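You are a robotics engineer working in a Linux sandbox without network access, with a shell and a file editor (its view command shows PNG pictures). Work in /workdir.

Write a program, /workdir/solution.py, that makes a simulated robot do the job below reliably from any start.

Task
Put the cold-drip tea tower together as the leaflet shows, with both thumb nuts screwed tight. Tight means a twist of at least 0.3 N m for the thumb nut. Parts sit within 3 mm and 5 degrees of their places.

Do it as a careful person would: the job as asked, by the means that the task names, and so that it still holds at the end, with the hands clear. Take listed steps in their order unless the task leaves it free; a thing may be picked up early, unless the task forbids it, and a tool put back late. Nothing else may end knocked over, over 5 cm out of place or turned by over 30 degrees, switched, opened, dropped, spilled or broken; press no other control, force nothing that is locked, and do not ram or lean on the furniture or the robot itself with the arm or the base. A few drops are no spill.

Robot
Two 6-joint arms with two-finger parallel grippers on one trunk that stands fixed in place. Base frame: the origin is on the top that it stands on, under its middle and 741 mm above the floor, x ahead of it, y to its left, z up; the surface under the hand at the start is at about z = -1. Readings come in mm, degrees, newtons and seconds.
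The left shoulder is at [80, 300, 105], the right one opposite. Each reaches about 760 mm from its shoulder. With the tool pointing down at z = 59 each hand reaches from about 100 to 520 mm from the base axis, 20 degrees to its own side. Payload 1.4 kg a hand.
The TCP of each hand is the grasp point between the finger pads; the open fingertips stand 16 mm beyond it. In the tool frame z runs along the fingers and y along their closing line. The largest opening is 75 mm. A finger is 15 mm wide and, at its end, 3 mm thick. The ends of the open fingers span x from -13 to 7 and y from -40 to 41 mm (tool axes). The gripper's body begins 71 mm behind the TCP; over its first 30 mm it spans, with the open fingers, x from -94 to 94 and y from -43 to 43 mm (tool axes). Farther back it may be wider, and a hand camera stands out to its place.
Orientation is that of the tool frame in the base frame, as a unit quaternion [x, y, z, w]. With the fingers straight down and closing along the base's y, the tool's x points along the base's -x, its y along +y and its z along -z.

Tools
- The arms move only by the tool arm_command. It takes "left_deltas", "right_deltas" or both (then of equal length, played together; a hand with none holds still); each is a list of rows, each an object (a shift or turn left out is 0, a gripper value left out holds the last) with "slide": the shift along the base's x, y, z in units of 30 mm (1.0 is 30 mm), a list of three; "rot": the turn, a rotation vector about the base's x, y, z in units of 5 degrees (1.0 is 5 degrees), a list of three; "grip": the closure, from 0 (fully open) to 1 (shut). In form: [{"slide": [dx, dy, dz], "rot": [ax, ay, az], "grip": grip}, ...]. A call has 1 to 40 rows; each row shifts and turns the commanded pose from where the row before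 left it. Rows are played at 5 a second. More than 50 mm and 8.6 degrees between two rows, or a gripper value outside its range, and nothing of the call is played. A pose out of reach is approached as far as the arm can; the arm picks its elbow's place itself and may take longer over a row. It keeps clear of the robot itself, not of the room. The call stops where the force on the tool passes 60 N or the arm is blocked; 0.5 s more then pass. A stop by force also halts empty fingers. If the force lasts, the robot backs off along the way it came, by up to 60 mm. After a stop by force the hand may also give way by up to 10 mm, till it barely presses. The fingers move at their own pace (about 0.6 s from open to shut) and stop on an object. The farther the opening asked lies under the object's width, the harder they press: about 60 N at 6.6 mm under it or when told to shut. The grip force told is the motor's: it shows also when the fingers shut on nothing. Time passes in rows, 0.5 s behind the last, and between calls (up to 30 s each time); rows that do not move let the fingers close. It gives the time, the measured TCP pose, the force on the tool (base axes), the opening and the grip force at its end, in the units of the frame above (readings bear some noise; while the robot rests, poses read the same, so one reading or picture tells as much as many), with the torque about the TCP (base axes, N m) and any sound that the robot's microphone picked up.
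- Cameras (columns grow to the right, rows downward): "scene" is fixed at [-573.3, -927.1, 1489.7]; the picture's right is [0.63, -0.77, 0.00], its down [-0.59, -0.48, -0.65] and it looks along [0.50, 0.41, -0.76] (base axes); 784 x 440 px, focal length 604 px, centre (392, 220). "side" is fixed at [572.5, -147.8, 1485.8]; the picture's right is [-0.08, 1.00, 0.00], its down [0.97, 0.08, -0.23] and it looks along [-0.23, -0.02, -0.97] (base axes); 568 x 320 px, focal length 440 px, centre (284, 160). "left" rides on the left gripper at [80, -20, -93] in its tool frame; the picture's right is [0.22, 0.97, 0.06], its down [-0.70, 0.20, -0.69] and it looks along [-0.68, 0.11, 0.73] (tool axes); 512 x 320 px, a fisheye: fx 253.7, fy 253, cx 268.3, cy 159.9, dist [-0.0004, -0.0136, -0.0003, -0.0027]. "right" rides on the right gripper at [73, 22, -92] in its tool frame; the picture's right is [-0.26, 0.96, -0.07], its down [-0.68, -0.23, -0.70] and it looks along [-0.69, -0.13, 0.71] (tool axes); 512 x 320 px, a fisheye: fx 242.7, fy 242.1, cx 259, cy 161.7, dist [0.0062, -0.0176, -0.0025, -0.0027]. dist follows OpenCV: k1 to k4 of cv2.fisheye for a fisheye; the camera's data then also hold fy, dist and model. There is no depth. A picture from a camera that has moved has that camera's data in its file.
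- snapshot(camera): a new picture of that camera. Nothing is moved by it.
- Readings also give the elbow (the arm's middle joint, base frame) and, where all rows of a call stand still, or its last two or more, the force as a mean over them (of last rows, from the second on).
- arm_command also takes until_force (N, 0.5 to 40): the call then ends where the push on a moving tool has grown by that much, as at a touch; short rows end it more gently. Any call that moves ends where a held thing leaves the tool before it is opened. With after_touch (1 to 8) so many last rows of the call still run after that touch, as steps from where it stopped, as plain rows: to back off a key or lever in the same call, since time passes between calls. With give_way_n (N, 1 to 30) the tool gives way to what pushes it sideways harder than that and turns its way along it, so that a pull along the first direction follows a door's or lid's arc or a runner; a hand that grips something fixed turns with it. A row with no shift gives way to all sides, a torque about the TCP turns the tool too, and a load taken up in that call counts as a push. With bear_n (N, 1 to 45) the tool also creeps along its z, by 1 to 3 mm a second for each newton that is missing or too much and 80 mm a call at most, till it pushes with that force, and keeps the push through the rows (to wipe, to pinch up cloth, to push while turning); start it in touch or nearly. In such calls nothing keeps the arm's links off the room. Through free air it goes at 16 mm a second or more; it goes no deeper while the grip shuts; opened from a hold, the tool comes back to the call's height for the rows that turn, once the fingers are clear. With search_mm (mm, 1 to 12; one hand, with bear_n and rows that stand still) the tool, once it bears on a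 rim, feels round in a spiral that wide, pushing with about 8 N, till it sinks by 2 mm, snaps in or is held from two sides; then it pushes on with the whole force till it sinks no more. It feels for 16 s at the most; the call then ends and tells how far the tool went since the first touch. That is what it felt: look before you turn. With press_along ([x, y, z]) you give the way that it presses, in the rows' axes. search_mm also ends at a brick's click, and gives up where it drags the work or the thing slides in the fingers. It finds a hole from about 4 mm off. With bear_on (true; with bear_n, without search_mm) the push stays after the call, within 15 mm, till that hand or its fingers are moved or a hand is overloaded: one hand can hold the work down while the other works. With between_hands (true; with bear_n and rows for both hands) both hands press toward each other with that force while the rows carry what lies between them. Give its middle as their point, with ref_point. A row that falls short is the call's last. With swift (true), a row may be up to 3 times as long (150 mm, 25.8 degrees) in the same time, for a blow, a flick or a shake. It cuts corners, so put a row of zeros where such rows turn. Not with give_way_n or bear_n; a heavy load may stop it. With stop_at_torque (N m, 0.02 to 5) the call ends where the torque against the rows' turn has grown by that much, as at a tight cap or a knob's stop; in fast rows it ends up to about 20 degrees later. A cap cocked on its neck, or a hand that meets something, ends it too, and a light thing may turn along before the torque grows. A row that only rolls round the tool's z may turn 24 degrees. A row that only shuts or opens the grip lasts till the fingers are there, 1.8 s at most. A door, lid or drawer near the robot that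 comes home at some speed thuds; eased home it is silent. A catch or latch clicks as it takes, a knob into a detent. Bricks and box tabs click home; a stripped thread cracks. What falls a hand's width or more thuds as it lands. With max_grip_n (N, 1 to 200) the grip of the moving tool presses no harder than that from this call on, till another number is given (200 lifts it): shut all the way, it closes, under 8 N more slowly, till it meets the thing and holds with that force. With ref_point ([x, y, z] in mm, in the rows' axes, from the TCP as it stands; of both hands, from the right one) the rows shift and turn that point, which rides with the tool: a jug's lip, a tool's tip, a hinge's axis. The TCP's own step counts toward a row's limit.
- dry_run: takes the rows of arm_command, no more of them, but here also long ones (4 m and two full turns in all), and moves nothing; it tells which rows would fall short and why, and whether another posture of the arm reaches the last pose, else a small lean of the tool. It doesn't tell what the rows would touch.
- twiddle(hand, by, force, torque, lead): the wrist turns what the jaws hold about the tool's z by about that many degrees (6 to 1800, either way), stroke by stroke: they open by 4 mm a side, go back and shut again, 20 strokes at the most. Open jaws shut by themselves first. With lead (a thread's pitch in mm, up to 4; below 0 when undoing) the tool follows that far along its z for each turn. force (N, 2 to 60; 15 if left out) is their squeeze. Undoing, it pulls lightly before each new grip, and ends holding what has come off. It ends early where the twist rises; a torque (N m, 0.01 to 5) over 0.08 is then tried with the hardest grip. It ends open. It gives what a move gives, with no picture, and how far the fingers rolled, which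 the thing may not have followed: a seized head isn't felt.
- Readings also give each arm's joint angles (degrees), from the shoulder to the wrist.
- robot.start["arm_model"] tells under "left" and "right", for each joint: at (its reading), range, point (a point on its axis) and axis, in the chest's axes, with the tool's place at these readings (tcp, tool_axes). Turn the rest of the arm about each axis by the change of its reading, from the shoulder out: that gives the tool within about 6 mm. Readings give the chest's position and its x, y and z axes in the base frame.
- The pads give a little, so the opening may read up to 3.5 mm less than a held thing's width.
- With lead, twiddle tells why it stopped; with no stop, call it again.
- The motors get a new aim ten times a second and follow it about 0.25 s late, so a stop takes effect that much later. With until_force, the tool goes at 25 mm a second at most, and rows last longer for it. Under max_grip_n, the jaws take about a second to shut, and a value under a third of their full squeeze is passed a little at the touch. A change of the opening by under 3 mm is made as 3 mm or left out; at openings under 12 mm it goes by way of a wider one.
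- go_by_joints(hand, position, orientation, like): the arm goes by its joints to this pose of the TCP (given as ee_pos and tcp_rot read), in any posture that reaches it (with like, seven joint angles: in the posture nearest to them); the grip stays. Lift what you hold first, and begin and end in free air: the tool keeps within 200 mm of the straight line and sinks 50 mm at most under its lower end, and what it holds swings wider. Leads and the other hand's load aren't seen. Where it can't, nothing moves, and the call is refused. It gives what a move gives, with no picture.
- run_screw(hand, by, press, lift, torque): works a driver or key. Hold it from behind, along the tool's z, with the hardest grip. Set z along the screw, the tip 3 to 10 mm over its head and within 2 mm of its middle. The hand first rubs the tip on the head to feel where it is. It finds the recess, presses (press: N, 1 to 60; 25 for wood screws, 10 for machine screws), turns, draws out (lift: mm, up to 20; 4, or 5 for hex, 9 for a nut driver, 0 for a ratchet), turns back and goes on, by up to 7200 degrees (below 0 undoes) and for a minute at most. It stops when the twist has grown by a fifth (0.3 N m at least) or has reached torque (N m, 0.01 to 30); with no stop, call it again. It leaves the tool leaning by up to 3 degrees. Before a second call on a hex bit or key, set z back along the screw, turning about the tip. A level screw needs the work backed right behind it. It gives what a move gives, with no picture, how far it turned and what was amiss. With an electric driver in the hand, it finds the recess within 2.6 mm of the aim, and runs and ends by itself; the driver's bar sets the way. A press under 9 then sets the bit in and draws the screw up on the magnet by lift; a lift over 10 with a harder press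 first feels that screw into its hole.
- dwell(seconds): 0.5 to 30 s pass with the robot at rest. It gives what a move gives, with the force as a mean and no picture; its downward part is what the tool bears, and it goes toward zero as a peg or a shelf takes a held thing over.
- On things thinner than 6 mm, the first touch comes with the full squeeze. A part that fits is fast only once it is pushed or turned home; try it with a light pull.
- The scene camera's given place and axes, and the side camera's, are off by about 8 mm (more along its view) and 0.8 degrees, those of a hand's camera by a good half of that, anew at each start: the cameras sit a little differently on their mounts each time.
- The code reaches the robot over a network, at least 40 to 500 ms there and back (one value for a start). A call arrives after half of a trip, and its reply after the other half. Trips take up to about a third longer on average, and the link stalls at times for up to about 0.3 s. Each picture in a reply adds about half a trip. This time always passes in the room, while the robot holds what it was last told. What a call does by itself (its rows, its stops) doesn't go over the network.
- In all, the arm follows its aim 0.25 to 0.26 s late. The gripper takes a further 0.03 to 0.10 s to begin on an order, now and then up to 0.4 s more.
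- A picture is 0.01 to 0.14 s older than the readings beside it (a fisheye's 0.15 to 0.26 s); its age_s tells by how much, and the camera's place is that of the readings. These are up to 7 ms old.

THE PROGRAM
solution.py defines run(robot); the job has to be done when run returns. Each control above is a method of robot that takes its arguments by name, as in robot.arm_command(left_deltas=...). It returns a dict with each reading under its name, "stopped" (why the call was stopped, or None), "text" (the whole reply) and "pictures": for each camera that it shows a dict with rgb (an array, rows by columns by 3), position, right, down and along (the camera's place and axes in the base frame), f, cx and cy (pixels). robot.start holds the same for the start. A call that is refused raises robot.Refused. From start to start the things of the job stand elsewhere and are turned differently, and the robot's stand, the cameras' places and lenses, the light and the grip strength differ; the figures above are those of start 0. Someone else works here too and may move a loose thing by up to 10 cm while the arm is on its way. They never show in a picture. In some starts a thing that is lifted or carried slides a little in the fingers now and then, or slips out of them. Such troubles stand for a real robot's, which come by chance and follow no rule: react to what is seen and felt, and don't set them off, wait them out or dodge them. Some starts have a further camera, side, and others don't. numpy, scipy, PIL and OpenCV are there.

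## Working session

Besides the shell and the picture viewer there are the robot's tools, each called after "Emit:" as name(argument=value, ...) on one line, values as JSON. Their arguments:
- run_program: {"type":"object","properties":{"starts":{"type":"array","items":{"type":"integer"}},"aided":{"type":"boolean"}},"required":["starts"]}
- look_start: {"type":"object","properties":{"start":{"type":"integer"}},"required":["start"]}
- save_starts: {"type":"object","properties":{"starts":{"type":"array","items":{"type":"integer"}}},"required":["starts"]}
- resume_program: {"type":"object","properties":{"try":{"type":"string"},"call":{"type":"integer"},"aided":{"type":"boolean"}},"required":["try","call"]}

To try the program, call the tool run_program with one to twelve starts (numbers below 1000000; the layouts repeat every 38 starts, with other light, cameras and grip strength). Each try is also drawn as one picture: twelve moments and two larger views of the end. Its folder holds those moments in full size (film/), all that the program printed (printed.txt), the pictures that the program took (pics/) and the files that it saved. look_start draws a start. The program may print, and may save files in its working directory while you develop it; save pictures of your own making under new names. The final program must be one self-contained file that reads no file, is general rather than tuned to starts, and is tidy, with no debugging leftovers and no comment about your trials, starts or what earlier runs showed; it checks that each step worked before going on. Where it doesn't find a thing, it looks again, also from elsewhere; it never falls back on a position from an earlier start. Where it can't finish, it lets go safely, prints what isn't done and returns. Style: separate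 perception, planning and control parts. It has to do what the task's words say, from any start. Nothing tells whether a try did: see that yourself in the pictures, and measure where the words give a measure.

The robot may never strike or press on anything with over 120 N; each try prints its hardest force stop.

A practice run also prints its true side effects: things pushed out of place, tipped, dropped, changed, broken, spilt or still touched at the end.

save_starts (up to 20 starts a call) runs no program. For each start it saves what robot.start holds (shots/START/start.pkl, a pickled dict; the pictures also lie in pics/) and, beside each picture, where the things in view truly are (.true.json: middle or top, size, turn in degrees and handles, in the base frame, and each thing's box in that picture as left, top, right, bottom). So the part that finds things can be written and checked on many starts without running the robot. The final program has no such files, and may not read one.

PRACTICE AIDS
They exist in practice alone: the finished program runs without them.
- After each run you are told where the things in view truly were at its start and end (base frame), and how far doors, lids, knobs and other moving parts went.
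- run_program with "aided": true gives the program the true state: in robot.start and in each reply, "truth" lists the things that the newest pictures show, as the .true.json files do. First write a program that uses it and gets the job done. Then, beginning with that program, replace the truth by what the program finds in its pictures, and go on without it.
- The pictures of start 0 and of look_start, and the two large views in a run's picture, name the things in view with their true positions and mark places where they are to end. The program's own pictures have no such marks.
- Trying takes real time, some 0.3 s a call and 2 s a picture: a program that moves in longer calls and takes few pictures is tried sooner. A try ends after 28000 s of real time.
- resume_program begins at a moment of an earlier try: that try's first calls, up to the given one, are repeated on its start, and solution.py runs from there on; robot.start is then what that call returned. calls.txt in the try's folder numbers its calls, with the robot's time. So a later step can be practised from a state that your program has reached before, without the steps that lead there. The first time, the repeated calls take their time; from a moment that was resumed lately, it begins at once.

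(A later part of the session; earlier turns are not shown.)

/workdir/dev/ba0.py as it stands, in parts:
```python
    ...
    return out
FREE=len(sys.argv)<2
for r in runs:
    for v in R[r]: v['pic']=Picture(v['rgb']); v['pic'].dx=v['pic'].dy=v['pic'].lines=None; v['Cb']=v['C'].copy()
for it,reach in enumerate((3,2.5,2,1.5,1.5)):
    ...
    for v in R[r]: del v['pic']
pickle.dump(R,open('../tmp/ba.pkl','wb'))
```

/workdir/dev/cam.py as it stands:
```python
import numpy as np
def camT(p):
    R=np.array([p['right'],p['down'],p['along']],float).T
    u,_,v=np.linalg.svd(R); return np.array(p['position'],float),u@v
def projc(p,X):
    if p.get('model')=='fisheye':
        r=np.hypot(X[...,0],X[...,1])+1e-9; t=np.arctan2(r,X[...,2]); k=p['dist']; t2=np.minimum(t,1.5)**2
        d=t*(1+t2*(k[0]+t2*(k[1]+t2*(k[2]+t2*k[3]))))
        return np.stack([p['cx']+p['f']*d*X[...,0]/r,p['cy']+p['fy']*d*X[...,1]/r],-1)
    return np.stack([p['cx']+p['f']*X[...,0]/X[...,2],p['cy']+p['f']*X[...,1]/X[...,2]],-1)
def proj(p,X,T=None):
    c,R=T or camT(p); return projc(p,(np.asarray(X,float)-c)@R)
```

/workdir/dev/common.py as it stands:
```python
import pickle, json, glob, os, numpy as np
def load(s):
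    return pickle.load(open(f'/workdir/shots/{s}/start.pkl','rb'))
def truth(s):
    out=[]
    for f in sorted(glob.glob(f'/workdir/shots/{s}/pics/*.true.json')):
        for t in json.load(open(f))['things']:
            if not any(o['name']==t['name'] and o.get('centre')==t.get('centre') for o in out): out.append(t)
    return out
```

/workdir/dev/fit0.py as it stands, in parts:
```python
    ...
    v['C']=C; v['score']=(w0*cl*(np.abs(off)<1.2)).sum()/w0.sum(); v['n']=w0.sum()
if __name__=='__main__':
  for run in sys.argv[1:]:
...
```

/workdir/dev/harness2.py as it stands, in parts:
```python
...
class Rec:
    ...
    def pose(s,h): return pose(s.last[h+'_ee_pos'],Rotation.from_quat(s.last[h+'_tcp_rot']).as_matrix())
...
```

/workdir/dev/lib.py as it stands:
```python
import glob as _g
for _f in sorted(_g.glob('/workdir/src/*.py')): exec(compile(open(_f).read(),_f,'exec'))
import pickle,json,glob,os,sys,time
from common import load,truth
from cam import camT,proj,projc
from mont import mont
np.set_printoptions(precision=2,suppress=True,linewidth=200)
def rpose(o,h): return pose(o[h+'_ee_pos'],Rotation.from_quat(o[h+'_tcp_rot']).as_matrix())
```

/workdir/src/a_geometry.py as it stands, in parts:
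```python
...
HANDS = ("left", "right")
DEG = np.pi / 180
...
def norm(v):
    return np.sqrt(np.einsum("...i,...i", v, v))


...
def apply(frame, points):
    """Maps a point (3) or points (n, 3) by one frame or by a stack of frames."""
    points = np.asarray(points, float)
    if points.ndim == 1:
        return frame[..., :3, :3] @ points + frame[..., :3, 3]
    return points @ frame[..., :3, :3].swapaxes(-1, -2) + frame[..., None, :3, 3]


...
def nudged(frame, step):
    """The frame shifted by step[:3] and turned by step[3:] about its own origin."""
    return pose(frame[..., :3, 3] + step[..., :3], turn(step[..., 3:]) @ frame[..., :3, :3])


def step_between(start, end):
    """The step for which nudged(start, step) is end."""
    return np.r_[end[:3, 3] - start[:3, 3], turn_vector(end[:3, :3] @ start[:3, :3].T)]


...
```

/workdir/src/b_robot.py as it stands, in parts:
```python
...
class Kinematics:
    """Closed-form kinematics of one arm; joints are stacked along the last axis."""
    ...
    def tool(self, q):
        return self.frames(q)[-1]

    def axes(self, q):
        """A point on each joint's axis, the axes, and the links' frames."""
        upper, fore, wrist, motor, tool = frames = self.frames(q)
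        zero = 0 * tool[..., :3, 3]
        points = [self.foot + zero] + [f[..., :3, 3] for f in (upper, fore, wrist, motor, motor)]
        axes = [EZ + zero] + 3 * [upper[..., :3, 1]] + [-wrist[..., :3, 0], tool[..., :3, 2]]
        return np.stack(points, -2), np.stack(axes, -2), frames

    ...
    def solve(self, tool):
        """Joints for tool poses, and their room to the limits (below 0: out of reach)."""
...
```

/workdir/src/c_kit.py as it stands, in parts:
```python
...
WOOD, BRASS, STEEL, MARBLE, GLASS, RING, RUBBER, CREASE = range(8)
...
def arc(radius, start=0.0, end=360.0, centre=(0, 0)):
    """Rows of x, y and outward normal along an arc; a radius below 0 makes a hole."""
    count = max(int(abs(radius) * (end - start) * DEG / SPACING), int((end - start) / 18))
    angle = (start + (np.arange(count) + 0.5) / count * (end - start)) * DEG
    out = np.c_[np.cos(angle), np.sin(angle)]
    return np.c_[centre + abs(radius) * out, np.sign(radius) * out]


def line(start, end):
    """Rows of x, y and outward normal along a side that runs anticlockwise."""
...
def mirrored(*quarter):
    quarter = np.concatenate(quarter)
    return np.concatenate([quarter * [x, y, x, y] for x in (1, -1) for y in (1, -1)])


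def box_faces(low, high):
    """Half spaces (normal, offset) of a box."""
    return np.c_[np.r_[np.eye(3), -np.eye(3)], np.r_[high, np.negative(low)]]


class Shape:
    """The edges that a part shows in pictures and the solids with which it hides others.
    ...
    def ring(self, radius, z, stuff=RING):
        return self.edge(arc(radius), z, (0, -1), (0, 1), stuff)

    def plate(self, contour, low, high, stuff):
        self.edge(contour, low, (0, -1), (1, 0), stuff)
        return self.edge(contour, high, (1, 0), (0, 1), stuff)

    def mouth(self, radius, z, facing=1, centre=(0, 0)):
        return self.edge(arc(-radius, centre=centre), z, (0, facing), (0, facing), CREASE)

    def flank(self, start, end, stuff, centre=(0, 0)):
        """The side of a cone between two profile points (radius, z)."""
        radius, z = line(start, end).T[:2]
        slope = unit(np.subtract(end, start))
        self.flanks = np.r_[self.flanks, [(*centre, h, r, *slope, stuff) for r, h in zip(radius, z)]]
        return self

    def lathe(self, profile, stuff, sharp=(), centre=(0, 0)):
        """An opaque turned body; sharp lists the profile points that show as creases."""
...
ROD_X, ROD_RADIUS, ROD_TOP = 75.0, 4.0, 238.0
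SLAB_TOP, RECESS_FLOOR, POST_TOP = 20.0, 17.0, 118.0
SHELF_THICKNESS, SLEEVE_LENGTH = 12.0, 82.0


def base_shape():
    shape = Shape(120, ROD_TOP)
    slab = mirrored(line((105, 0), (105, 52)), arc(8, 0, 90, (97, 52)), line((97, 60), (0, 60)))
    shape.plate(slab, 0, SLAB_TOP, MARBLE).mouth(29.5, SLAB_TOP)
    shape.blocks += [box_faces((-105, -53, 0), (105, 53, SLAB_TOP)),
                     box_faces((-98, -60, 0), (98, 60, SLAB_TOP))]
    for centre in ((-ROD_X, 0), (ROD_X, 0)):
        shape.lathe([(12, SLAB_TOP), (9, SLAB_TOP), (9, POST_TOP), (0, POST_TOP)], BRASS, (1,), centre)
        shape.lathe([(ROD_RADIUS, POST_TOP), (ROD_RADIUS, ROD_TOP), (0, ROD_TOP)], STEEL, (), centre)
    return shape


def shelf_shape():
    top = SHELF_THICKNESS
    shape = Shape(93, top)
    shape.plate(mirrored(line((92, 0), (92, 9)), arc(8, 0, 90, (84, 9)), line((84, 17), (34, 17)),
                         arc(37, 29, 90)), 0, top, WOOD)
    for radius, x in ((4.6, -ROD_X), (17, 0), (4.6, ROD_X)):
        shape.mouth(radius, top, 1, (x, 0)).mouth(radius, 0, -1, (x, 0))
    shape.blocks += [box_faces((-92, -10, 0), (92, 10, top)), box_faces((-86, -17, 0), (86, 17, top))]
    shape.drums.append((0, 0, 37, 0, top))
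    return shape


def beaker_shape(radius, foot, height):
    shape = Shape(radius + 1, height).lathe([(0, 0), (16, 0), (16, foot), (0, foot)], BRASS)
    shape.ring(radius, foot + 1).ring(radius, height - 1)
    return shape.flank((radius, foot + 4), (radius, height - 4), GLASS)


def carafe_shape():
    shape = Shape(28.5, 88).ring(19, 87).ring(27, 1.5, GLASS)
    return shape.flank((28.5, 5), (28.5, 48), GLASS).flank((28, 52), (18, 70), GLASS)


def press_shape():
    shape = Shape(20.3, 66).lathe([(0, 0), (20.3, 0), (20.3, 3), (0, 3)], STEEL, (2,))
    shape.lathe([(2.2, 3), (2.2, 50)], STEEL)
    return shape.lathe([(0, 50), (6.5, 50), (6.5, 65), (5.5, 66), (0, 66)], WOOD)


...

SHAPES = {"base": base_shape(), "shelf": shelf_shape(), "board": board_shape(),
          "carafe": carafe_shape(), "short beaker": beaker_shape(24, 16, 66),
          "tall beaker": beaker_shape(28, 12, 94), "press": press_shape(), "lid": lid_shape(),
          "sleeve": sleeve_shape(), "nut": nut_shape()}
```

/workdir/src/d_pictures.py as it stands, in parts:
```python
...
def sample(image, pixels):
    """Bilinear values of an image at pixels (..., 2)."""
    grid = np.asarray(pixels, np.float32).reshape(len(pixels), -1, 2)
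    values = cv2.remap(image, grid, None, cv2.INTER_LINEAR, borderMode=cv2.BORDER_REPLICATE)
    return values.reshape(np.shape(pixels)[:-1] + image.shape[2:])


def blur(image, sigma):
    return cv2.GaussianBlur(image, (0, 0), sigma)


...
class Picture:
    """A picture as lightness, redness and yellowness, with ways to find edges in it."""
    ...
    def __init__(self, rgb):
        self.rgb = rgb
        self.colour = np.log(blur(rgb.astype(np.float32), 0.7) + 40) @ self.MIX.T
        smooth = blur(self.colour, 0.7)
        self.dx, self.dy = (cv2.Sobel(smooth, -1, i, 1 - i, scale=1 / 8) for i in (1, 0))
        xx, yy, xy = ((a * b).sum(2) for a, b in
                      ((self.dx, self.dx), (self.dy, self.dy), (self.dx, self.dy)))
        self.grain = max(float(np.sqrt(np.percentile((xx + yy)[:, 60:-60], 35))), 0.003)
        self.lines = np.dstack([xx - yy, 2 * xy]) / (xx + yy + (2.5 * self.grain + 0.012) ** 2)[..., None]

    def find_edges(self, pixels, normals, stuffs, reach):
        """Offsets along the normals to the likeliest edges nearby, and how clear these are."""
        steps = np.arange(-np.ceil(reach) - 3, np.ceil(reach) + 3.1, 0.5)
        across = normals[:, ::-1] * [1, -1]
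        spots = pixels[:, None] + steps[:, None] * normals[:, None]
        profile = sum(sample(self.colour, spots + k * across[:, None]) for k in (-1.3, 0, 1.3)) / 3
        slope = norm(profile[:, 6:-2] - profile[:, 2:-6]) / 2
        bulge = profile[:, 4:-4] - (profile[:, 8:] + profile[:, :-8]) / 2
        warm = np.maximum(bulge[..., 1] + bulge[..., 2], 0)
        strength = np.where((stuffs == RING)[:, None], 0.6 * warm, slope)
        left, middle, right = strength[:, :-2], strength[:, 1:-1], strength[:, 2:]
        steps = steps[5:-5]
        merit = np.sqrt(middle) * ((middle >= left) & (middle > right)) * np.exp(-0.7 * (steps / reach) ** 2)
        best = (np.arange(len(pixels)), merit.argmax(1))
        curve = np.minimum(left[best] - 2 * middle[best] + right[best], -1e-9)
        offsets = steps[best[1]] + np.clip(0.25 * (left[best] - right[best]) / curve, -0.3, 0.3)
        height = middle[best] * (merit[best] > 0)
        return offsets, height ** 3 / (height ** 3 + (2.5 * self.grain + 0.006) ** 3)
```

```bash
cd /workdir/dev; python3 - <<'EOF'
s=open('../src/d_pictures.py').read()
i=s.index('    def find_edges')
s=s[:i]+'''    def find_edges(self, pixels, normals, stuffs, reach):
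        """Offsets along the normals to the likeliest edges nearby, and how clear these are.

        Edges are chosen by their colour contrast and placed in linear light,
        where blur does not shift them.
        """
        steps = np.arange(-np.ceil(reach) - 4, np.ceil(reach) + 4.1, 0.5)
        across = normals[:, ::-1] * [1, -1]
        spots = pixels[:, None] + steps[:, None] * normals[:, None]
        light = sum(sample(self.light, spots + k * across[:, None]) for k in (-1.3, 0, 1.3)) / 3
        thin = (stuffs == RING)[:, None]

        def response(profile):
            bulge = profile[:, 4:-4] - (profile[:, 8:] + profile[:, :-8]) / 2
            return np.where(thin[..., None], bulge, (profile[:, 6:-2] - profile[:, 2:-6]) / 2)

        steps, rows = steps[4:-4], np.arange(len(pixels))[:, None]
        change = response(self.colour_of(light))
        strength = np.where(thin, 0.6 * np.maximum(change[..., 1] + change[..., 2], 0), norm(change))
        merit = (np.sqrt(strength) * np.exp(-0.7 * (steps / reach) ** 2)
                 * (strength == ndimage.maximum_filter1d(strength, 3)))
        best = merit[:, 3:-3].argmax(1)[:, None] + 3
        height = (strength * (merit > 0))[rows, best][:, 0]
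        wanted = np.where(thin, [0, 1, 1], change[rows, best][:, 0]) @ self.MIX
        level = light[rows, best + 4][:, 0] + 0.005
        signal = (response(light) * (wanted / level)[:, None]).sum(2)
        best = best + signal[rows, best + np.arange(-2, 3)].argmax(1)[:, None] - 2
        left, middle, right = signal[rows, best + np.arange(-1, 2)].T
        fine = 0.25 * (left - right) / np.minimum(left - 2 * middle + right, -1e-9)
        clear = height ** 3 / (height ** 3 + (2.5 * self.grain + 0.006) ** 3)
        return steps[best[:, 0]] + np.clip(fine, -0.3, 0.3), clear * np.where(np.abs(fine) < 0.3, 1, 0.3)
'''
s=s.replace("        self.colour = np.log(blur(rgb.astype(np.float32), 0.7) + 40) @ self.MIX.T\n","        self.light = blur((rgb / np.float32(255)) ** self.GAMMA, 0.6)\n        self.colour = self.colour_of(self.light)\n")
s=s.replace("    MIX = ","    GAMMA = 2.2\n    MIX = ")
s=s.replace("    def find_edges","    def colour_of(self, light):\n        return np.log(light ** (1 / self.GAMMA) + 0.16) @ self.MIX.T\n\n    def find_edges")
open('../src/d_pictures.py','w').write(s)
s=open('../src/c_kit.py').read()
s=s.replace("20.0, 17.0, 118.0","22.0, 18.0, 118.0").replace("beaker_shape(24, 16, 66)","beaker_shape(24, 66)").replace("beaker_shape(28, 12, 94)","beaker_shape(28, 94)").replace("def beaker_shape(radius, foot, height):\n","def beaker_shape(radius, height):\n    foot = BEAKER_FOOT\n")
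s=s.replace("SHELF_THICKNESS, SLEEVE_LENGTH = 12.0, 82.0","SHELF_THICKNESS, SLEEVE_LENGTH, BEAKER_FOOT = 12.0, 82.0, 16.0").replace("shape.ring(radius, foot + 1).ring(radius, height - 1)","shape.ring(radius + 0.9, foot + 2.4).ring(radius - 0.2, height - 0.3)").replace("ring(19, 87)","ring(20.2, 87.8)").replace("mouth(29.5","mouth(30")
open('../src/c_kit.py','w').write(s)
s=open('ba0.py').read()
s=s.replace("FREE=len(sys.argv)<2","FREE=len(sys.argv)<3; Picture.GAMMA=float(sys.argv[1])").replace("v['pic'].dx=","v['pic'].colour=v['pic'].dx=")
open('ba0.py','w').write(s)
EOF
export OMP_NUM_THREADS=1; python3 ba0.py 1.0 > ../tmp/g1.txt & python3 ba0.py 2.2 > ../tmp/g2.txt; wait; grep "^4\|^base\|^sleeve\|^shelf" ../tmp/g1.txt; grep -v "^00\|^[0-3]" ../tmp/g2.txt
```

```text
4 273648 0.26824611520268155
base corner z0: -0.44 +0.08(66%); corner z22: -0.22 -0.13(86%); flank z30 r9: -0.49 (87%); flank z60 r9: -0.48 (83%); flank z90 r9: -0.44 (80%); flank z120 r3: -0.24 (61%); flank z120 r9: -0.38 (79%); flank z150 r3: -0.18 (63%); flank z180 r3: -0.17 (64%); flank z210 r3: -0.14 (64%); flank z240 r3: -0.26 (44%); r30.0 z22: +0.13 -0.50(55%); r4.0 z238: -1.02 -0.12(56%); r9.0 z22: -0.53 +0.15(83%); r9.0 z118: -0.22 -0.11(70%); x z0: -0.28 -0.12(61%); x z22: +0.16 -0.14(90%); y z0: -0.23 -0.08(64%); y z22: +0.23 -0.08(90%)
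shelf corner z0: -0.90 +0.64(77%); corner z12: -0.63 -0.40(80%); r17.0 z12: -0.44 -0.27(77%); r37.0 z0: -0.44 +0.51(77%); r37.0 z12: -0.23 -0.39(82%); r4.6 z12: -0.27 -0.16(74%); x z0: -0.30 +0.61(81%); x z12: +0.02 -0.36(81%); y z0: -0.20 +0.55(79%); y z12: +0.01 -0.33(83%)
sleeve flank z0 r9: -0.36 (79%); flank z30 r9: -0.34 (79%); flank z60 r9: -0.31 (80%); flank z90 r9: -0.25 (80%); r4.6 z82: -0.74 +0.30(52%); r9.0 z0: +0.11 +0.13(40%); r9.0 z82: +0.07 -0.19(72%)
4 273555 0.261571708632486
base corner z0: -0.36 -0.11(65%); corner z22: -0.59 -0.20(83%); flank z30 r9: -0.05 (78%); flank z60 r9: -0.14 (74%); flank z90 r9: -0.10 (73%); flank z120 r3: -0.04 (61%); flank z120 r9: -0.07 (72%); flank z150 r3: -0.03 (64%); flank z180 r3: -0.04 (64%); flank z210 r3: -0.02 (65%); flank z240 r3: -0.14 (41%); r30.0 z22: +0.22 -0.27(56%); r4.0 z238: -0.94 -0.28(54%); r9.0 z22: -0.08 -0.06(72%); r9.0 z118: -0.16 +0.17(72%); x z0: -0.18 -0.34(58%); x z22: -0.20 -0.21(89%); y z0: -0.31 -0.40(61%); y z22: -0.18 -0.13(90%)
board x z0: -0.64 -0.55(63%); x z10: -0.10 -0.49(78%); y z0: -0.53 -0.24(69%); y z10: -0.32 -0.36(80%)
carafe flank z6 r30: +0.30 (7%); flank z12 r30: +0.26 (7%); flank z18 r30: +0.17 (6%); flank z24 r30: -0.06 (6%); flank z30 r30: -0.22 (6%); flank z36 r30: -0.46 (7%); flank z42 r30: -0.54 (7%); flank z48 r30: -0.30 (6%); flank z54 r24: +0.28 (6%); flank z54 r27: +0.11 (6%); flank z60 r24: +0.83 (6%); flank z66 r18: +0.50 (5%); flank z66 r21: +0.74 (5%); flank z72 r18: +0.42 (5%); r20.2 z87.8: +0.02 +0.27(65%); r27.0 z1.5: +0.90 +0.23(6%)
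lid flank z6 r30: -0.15 (72%); flank z12 r30: -0.08 (75%); flank z18 r6: +0.86 (69%); flank z24 r6: +1.14 (58%); flank z30 r6: +0.92 (60%); r28.0 z15: +0.53 -0.20(87%); r29.5 z7: -0.06 -0.34(35%); r29.5 z13: -0.17 +0.75(85%); r6.0 z31: +1.04 -0.28(71%); r7.5 z15: +0.66 +0.00(72%); r7.5 z29.5: -1.46 +2.58(37%)
nut flank z6 r15: -0.23 (60%); flank z12 r15: -0.15 (63%); flank z18 r9: +0.35 (57%); flank z18 r12: +1.22 (56%); r12.0 z16: +1.06 +0.70(63%); r14.0 z3: -1.56 -2.08(31%); r14.0 z16: -0.03 -0.17(52%); r4.5 z22.5: +0.18 -0.15(41%); r9.0 z0: +0.50 -0.21(46%); r9.0 z21: +0.53 -0.54(67%)
press flank z0 r21: -0.18 (66%); flank z6 r3: +0.29 (72%); flank z12 r3: +0.33 (73%); flank z18 r3: +0.32 (75%); flank z24 r3: +0.34 (75%); flank z30 r3: +0.34 (74%); flank z36 r3: +0.35 (77%); flank z42 r3: +0.43 (71%); flank z48 r3: +0.41 (58%); flank z54 r6: +0.51 (80%); flank z60 r6: +0.55 (83%); flank z66 r6: +0.33 (71%); r20.3 z0: -1.10 -0.09(57%); r20.3 z3: -0.17 +2.26(73%); r5.5 z66: -0.05 +0.22(75%); r6.5 z50: +0.28 -0.13(74%); r6.5 z65: +0.28 -0.09(83%)
shelf corner z0: -0.71 +0.08(69%); corner z12: -0.82 -0.15(78%); r17.0 z12: -0.10 -0.20(80%); r37.0 z0: -0.29 +0.04(72%); r37.0 z12: -0.32 -0.11(79%); r4.6 z12: +0.23 -0.20(75%); x z0: -0.18 -0.06(64%); x z12: -0.18 -0.12(82%); y z0: -0.11 -0.03(72%); y z12: -0.22 -0.09(80%)
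short beaker flank z0 r15: -0.53 (29%); flank z6 r15: -0.53 (28%); flank z12 r15: -0.57 (47%); flank z24 r24: -0.10 (3%); flank z30 r24: +1.01 (8%); flank z36 r24: +0.91 (8%); flank z42 r24: +0.36 (5%); flank z48 r24: -0.12 (6%); flank z54 r24: +0.02 (8%); flank z60 r24: +0.83 (10%); r16.0 z0: -1.08 +0.11(35%); r16.0 z16: -0.18 -0.08(68%); r23.8 z65.7: +0.12 +0.48(67%); r24.9 z18.4: -0.17 +0.57(59%)
sleeve flank z0 r9: -0.04 (71%); flank z30 r9: -0.01 (73%); flank z60 r9: -0.01 (71%); flank z90 r9: -0.02 (71%); r4.6 z82: -0.16 +0.14(48%); r9.0 z0: +1.09 +0.68(36%); r9.0 z82: -0.01 +0.05(74%)
tall beaker flank z0 r15: -0.50 (33%); flank z6 r15: -0.98 (25%); flank z12 r15: -0.70 (53%); flank z24 r27: +1.77 (10%); flank z30 r27: +0.96 (11%); flank z36 r27: +0.84 (11%); flank z42 r27: +0.81 (10%); flank z48 r27: +0.95 (10%); flank z54 r27: +0.76 (8%); flank z60 r27: +0.67 (7%); flank z66 r27: +0.41 (7%); flank z72 r27: +0.39 (7%); flank z78 r27: -0.18 (6%); flank z84 r27: -0.15 (8%); flank z90 r27: +0.59 (10%); r16.0 z0: -1.23 -0.14(40%); r16.0 z16: -0.30 -0.04(71%); r27.8 z93.7: +0.09 +0.34(63%); r28.9 z18.4: -0.19 +0.57(61%)
```

```bash
cd /workdir/dev; python3 - <<'EOF'
s=open('../src/c_kit.py').read()
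i=s.index('def base_shape');j=s.index('SHAPES = ')
s=s[:i]+'''def base_shape():
    shape = Shape(120, ROD_TOP)
    slab = mirrored(line((104.8, 0), (104.8, 50.8)), arc(9, 0, 90, (95.8, 50.8)),
                    line((95.8, 59.8), (0, 59.8)))
    shape.plate(slab, -0.2, SLAB_TOP - 0.15, MARBLE).mouth(30.2, SLAB_TOP - 0.2)
    shape.blocks += [box_faces((-105, -52, 0), (105, 52, SLAB_TOP)),
                     box_faces((-97, -60, 0), (97, 60, SLAB_TOP))]
    post = [(12, SLAB_TOP), (9, SLAB_TOP), (9, POST_TOP), (0, POST_TOP)]
    rod = [(ROD_RADIUS, POST_TOP), (ROD_RADIUS, ROD_TOP - 1.5), (2.8, ROD_TOP), (0, ROD_TOP)]
    for centre in ((-ROD_X, 0), (ROD_X, 0)):
        shape.lathe(post, BRASS, (1,), centre).lathe(rod, STEEL, (), centre)
    return shape


def shelf_shape():
    top = SHELF_THICKNESS - 0.1
    shape = Shape(93, SHELF_THICKNESS)
    shape.plate(mirrored(line((91.8, 0), (91.8, 6.8)), arc(10, 0, 90, (81.8, 6.8)),
                         line((81.8, 16.8), (34, 16.8)), arc(36.7, 29, 90)), 0, top, WOOD)
    for radius, x in ((4.8, -ROD_X), (16.9, 0), (4.8, ROD_X)):
        shape.mouth(radius, top, 1, (x, 0)).mouth(radius, 0.1, -1, (x, 0))
    shape.blocks += [box_faces((-92, -8, 0), (92, 8, top)), box_faces((-83, -17, 0), (83, 17, top))]
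    shape.drums += [(x, y, 10, 0, top) for x in (-81.8, 81.8) for y in (-6.8, 6.8)]
    shape.drums.append((0, 0, 36.7, 0, top))
    return shape


def beaker_shape(radius, height):
    foot = [(0, 0), (14.8, 0), (15.6, 3), (15.7, BEAKER_FOOT), (0, BEAKER_FOOT)]
    shape = Shape(radius, height).lathe(foot, BRASS)
    shape.ring(radius - 0.3, BEAKER_FOOT + 3).ring(radius - 1.1, height + 0.1)
    return shape.flank((radius, BEAKER_FOOT + 6), (radius, height - 4), GLASS)


def carafe_shape():
    shape = Shape(28.5, 88).ring(20.2, 88.1).ring(27.9, 1.7, GLASS)
    return shape.flank((28.5, 5), (28.5, 48), GLASS).flank((28, 52), (18.7, 70), GLASS)


def press_shape():
    shape = Shape(20.3, 66).lathe([(0, 0), (19.2, 0), (20.2, 1.2), (20.2, 5.3), (0, 5.3)], STEEL, (3,))
    shape.lathe([(2.5, 5.3), (2.5, 50)], STEEL)
    return shape.lathe([(0, 50), (7, 50), (7, 64.7), (5.5, 66.1), (0, 66.1)], WOOD)


def lid_shape():
    shape = Shape(29.5, 31).lathe([(25, 0), (25, 7)], WOOD)
    shape.lathe([(0, 7), (29.4, 7), (29.4, 13.7), (28.5, 14.8), (0, 15)], WOOD)
    return shape.lathe([(10, 15), (8.4, 15), (8.5, 29), (7, 30.8), (0, 31)], BRASS, (1,))


def sleeve_shape():
    top = SLEEVE_LENGTH
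    shape = Shape(9, top).lathe([(0, 0), (9, 0), (9, top), (0, top)], BRASS)
    return shape.mouth(4.5, top).mouth(4.5, 0, -1)


def nut_shape():
    return Shape(14, 23).lathe([(0, 0), (10, 0), (13, 1), (13.9, 2), (13.9, 16), (13, 16.7),
                                (9.5, 20.5), (4.7, 22.4), (0, 23)], BRASS, (4,))


def board_shape():
    outline = mirrored(line((59.8, 0), (59.8, 24.7)), line((59.8, 24.7), (0, 24.7)))
    shape = Shape(65, 28).plate(outline, -0.2, 9.7, WOOD)
    shape.blocks.append(box_faces((-60, -25, 0), (60, 25, 10)))
    return shape


'''+s[j:]
s=s.replace("beaker_shape(24, 66)","beaker_shape(25, 66)").replace("beaker_shape(28, 94)","beaker_shape(29, 94)")
open('../src/c_kit.py','w').write(s)
EOF
python3 ba0.py 2.2 | grep "^4\|^nut\|^lid"
cat > err0.py <<'EOF'
from lib import *
R=pickle.load(open('../tmp/ba.pkl','rb'))
MASS=[(1.47,(0,0,130)),(0.98,(122,0,54)),(0.47,(54,0,-60)),(0.40,(0,0,-5)),(0.65,(-35,0,-95))]
def gtorque(k,q):
    P,A,F=k.axes(q); tau=np.zeros(6)
    for i,((m,c),f) in enumerate(zip(MASS,F)):
        t=(np.cross(apply(f,c)-P,[0,0,-9.81*m])*A).sum(-1)/1000; tau[:i+2]+=t[:i+2]
    return tau
def cols(v,terms):
    k=Kinematics(v['h']);q=v['q'];tau=gtorque(k,q); B=[np.eye(6)];sg=[np.ones(6)*3*DEG]
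    if 'flex' in terms: B.append(np.diag(tau)[:,1:]);sg.append(np.ones(5)*.5*DEG)
    if 'play' in terms: B.append(np.diag(np.tanh(tau/.05))[:,3:]);sg.append(np.ones(3)*.5*DEG)
    if 'dir' in terms: B.append(np.diag(np.sign(v['dq'])));sg.append(np.ones(6)*.5*DEG)
    if 'gain' in terms: B.append(np.diag(q-[0,0,2,1,0,0]));sg.append(np.ones(6)*DEG)
    if 'sin' in terms: B+=[np.diag(np.sin(q)),np.diag(np.cos(q))];sg.append(np.ones(12)*DEG)
    return np.hstack(B),np.concatenate(sg)
def fit(V,terms,show=False,vs=0.1):
    Bs=[cols(v,terms)[0] for v in V]; sg=cols(V[0],terms)[1]; n=len(sg); k=Kinematics(V[0]['h'])
    sg=np.r_[sg,[4]*3,[.5*DEG]*3,np.r_[[5]*3,[DEG]*3]*(1 if 'base' in terms else 1e-3)]; x=np.zeros(len(sg))
    def res(x):
        Q=np.array([v['q']+B@x[:n] for v,B in zip(V,Bs)]); Bf=nudged(pose(k.foot),x[n+6:])@pose(-k.foot)
        C=Bf@k.tool(Q)@nudged(V[0]['mount'],x[n:n+6]); return np.array([step_between(c,v['C']) for c,v in zip(C,V)])
    Wt=[np.linalg.cholesky(np.linalg.inv(np.linalg.inv(v['H']+np.eye(6)*1e-3)*1.0+np.diag(np.r_[[.3]*3,[vs*DEG]*3]**2))).T for v in V]
    for it in range(5):
        r=res(x); f=lambda r:np.array([w@a for w,a in zip(Wt,r)]); e=f(r); rw=np.repeat(1/(1+(e**2).sum(1)/30),6)
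        J=np.stack([(f(res(x+d*sg*1e-3))-e).ravel()*1e3 for d in np.eye(len(x))],1)
        x=x-sg*np.linalg.solve(J.T@(J*rw[:,None])+np.eye(len(x)),J.T@(rw*e.ravel())+x/sg)
    r=res(x); chi=(f(r)**2).sum(1)
    if show: print(V[0]['h'][0],len(V),x[:n]/DEG,'mount',x[n:n+3],x[n+3:n+6]/DEG,*(['base',x[n+6:n+9],x[n+9:]/DEG] if 'base' in terms else []))
    return np.median(chi),np.median(norm(r[:,:3])),np.median(norm(r[:,3:]))/DEG,r,x
if __name__=='__main__':
  sets=[[v for v in R[r] if v['h']==h] for r in list(R)[3:] for h in HANDS]
  for terms in([],['base'],['flex'],['play'],['dir'],['gain'],['sin'],['flex','play'],['flex','play','dir'],['flex','play','gain'],['flex','play','base']):
    print(terms,np.array([fit(V,terms,terms in([],['flex','play']))[:3] for V in sets]).T.ravel())
EOF
python3 err0.py
```

```text
4 269873 0.25994122216889143
lid flank z6 r30: -0.07 (72%); flank z12 r30: -0.04 (78%); flank z18 r9: -0.07 (70%); flank z24 r9: +0.17 (61%); flank z30 r9: +0.25 (57%); r28.5 z14.8: +0.07 +0.11(88%); r29.4 z7: +0.04 -0.17(35%); r29.4 z13.7: -0.11 +0.34(85%); r7.0 z30.8: +0.47 -0.16(65%); r8.4 z15: -0.23 +0.16(72%); r8.5 z29: -0.43 +0.89(33%)
nut flank z0 r12: +0.58 (22%); flank z0 r15: -0.39 (35%); flank z6 r15: -0.14 (61%); flank z12 r15: -0.06 (65%); flank z18 r9: -0.12 (66%); flank z18 r12: -0.00 (66%); flank z18 r15: +0.04 (59%); r10.0 z0: -0.02 +0.12(75%); r13.0 z1: +1.47 +0.47(29%); r13.0 z16.7: +0.06 +0.25(75%); r13.9 z2: -0.86 +1.24(38%); r13.9 z16: +0.08 -0.04(53%); r4.7 z22.4: +0.16 +0.03(46%); r9.5 z20.5: -0.66 +0.54(78%)
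l 26 [-0.47  0.35 -0.04  0.49 -1.25  3.32] mount [-4.18  1.54  5.18] [-0.11 -0.07  0.06]
r 16 [-0.81 -1.16  1.06 -1.72 -1.65 -1.59] mount [ 4.45 -3.55 -0.99] [0.53 0.06 0.1 ]
l 23 [-0.88 -1.55  1.94 -3.45  1.28  1.31] mount [  6.51  -1.75 -13.67] [ 0.47 -0.23  0.07]
r 23 [-0.2  -0.49  0.7  -0.69 -0.29  0.48] mount [ 7.54  1.32 -5.36] [ 0.17 -0.05 -0.  ]
l 27 [-0.22 -0.18  0.24 -0.05 -0.63  0.17] mount [ 7.    4.07 -8.4 ] [ 0.24 -0.15 -0.18]
r 22 [ 0.41 -1.21  1.29 -1.72  0.36 -0.61] mount [-4.68  0.07  0.15] [-0.06 -0.47 -0.05]
[] [ 40.03 103.15 260.83  38.4   31.41 108.72   2.27   4.52   7.65   2.32   1.84   3.56   0.52   0.46   1.11   0.53   0.52   0.64]
['base'] [12.08 11.75 14.21 10.06 14.7  10.96  0.9   1.15  1.12  0.86  1.1   0.94  0.31  0.33  0.36  0.26  0.35  0.29]
['flex'] [ 31.95  71.16 193.09  30.57  25.37  74.9    1.91   3.72   4.44   1.96   1.65   3.13   0.49   0.58   1.31   0.53   0.38   0.6 ]
['play'] [ 34.28 106.26 267.2   36.17  24.58 100.32   2.16   4.52   7.92   2.34   1.57   3.5    0.45   0.5    1.19   0.58   0.41   0.62]
['dir'] [ 45.13 103.88 289.91  24.15  29.19 132.51   2.08   4.8    7.07   2.01   1.34   3.74   0.43   0.52   1.12   0.47   0.48   0.68]
['gain'] [ 31.77  90.64 208.82  31.92  30.19  72.57   1.81   3.57   5.09   2.02   1.67   2.5    0.47   0.8    1.19   0.59   0.4    0.63]
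['sin'] [ 34.09  62.8  171.76  27.63  28.02  66.59   1.68   3.15   4.36   1.9    1.6    2.49   0.48   0.88   1.18   0.53   0.39   0.66]
l 26 [-0.42  0.39 -1.91  0.24 -1.14  3.4  -0.02  0.33  0.24  0.73 -0.02  0.03  0.05 -0.32] mount [-4.04  1.43  5.3 ] [-0.07  0.08  0.06]
r 16 [-0.71 -2.1  -0.1  -1.77 -1.63 -1.43  0.17  0.26  0.1  -0.83  0.    0.11  0.2   0.04] mount [ 3.56 -2.5  -0.99] [0.65 0.05 0.06]
l 23 [-0.51 -3.38  2.69 -3.12  1.83  1.39  0.2  -0.16  0.1   0.16  0.04  0.4   0.58  0.85] mount [  6.69  -1.65 -10.77] [ 0.37 -0.17  0.07]
r 23 [-0.12 -0.84  0.54 -0.93 -0.2   0.57  0.08  0.04  0.34 -0.77  0.03  0.03  0.16 -0.08] mount [ 7.48  1.24 -5.56] [ 0.18 -0.05  0.  ]
l 27 [-0.21 -0.21 -0.44 -0.13 -0.53  0.17  0.    0.11  0.19 -0.05  0.01  0.15  0.15  0.11] mount [ 6.96  4.26 -8.03] [ 0.24 -0.16 -0.19]
r 22 [ 0.31 -2.03  1.68 -1.69  0.2  -0.67  0.13 -0.11  0.62  0.28 -0.02  0.08  0.14 -0.32] mount [-5.02  0.32  1.31] [ 0.02 -0.41 -0.06]
['flex', 'play'] [ 30.71  81.13 165.05  29.11  23.64  72.09   1.98   3.56   4.61   2.08   1.56   3.01   0.47   0.66   1.27   0.5    0.43   0.59]
['flex', 'play', 'dir'] [ 36.87  66.15 179.56  29.72  18.93  78.13   2.08   3.37   4.8    2.08   1.25   2.83   0.38   0.67   1.31   0.47   0.4    0.51]
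['flex', 'play', 'gain'] [ 20.42  69.24 201.18  30.07  27.02  60.41   1.76   3.52   4.21   1.92   1.58   2.5    0.43   0.77   1.12   0.53   0.38   0.53]
['flex', 'play', 'base'] [5.55 7.5  7.25 4.72 6.46 6.55 0.72 0.96 1.01 0.69 0.76 0.91 0.18 0.22 0.2  0.18 0.21 0.19]
```

```bash
cd /workdir && ls -la . src dev runs && wc -l src/*.py dev/*.py
```

```text
.:
total 68
drwxr-xr-x  9 agent agent  4096 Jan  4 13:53 .
drwxr-xr-x 22 root  root   4096 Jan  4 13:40 ..
drwxr-xr-x  2 agent agent  4096 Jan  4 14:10 dev
drwxr-xr-x  2 agent agent  4096 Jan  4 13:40 pics
drwxr-xr-x 11 agent agent  4096 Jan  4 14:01 runs
drwxr-xr-x 40 agent agent  4096 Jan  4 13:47 shots
-rw-r--r--  1 agent agent 31513 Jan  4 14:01 solution.py
drwxr-xr-x  2 agent agent  4096 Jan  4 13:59 src
drwxr-xr-x  3 agent agent  4096 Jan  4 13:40 start0
drwxr-xr-x  2 agent agent  4096 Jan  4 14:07 tmp

dev:
total 60
drwxr-xr-x 2 agent agent 4096 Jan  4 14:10 .
drwxr-xr-x 9 agent agent 4096 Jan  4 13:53 ..
-rw-r--r-- 1 agent agent 4026 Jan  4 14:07 ba0.py
-rw-r--r-- 1 agent agent  635 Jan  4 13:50 cam.py
-rw-r--r-- 1 agent agent  392 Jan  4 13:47 common.py
-rw-r--r-- 1 agent agent 1284 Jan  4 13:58 crops.py
-rw-r--r-- 1 agent agent 1918 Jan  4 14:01 e1.py
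-rw-r--r-- 1 agent agent 2495 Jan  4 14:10 err0.py
-rw-r--r-- 1 agent agent 5576 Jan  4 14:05 fit0.py
-rw-r--r-- 1 agent agent 1324 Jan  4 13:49 harness.py
-rw-r--r-- 1 agent agent 3172 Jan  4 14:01 harness2.py
-rw-r--r-- 1 agent agent 1700 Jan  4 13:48 kin.py
-rw-r--r-- 1 agent agent  380 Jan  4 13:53 lib.py
-rw-r--r-- 1 agent agent  618 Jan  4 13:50 mont.py

runs:
total 44
drwxr-xr-x 11 agent agent 4096 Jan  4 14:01 .
drwxr-xr-x  9 agent agent 4096 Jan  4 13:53 ..
drwxr-xr-x  3 agent agent 4096 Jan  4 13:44 002_start1
drwxr-xr-x  4 agent agent 4096 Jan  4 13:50 004_start0
drwxr-xr-x  4 agent agent 4096 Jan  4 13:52 005_start4
drwxr-xr-x  4 agent agent 4096 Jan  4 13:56 006_start0
drwxr-xr-x  4 agent agent 4096 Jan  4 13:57 006_start6
drwxr-xr-x  4 agent agent 4096 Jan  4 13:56 006_start9
drwxr-xr-x  4 agent agent 4096 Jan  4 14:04 007_start10
drwxr-xr-x  4 agent agent 4096 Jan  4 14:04 007_start21
drwxr-xr-x  4 agent agent 4096 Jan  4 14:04 007_start5

src:
total 48
drwxr-xr-x 2 agent agent 4096 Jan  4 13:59 .
drwxr-xr-x 9 agent agent 4096 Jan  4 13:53 ..
-rw-r--r-- 1 agent agent 3392 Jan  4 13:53 a_geometry.py
-rw-r--r-- 1 agent agent 5062 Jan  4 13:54 b_robot.py
-rw-r--r-- 1 agent agent 9668 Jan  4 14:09 c_kit.py
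-rw-r--r-- 1 agent agent 4845 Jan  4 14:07 d_pictures.py
-rw-r--r-- 1 agent agent 4597 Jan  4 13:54 m_paths.py
  113 src/a_geometry.py
  105 src/b_robot.py
  208 src/c_kit.py
  102 src/d_pictures.py
  109 src/m_paths.py
   58 dev/ba0.py
   12 dev/cam.py
    9 dev/common.py
   25 dev/crops.py
   32 dev/e1.py
   34 dev/err0.py
   79 dev/fit0.py
   23 dev/harness.py
   57 dev/harness2.py
   34 dev/kin.py
    8 dev/lib.py
   10 dev/mont.py
 1018 total
```

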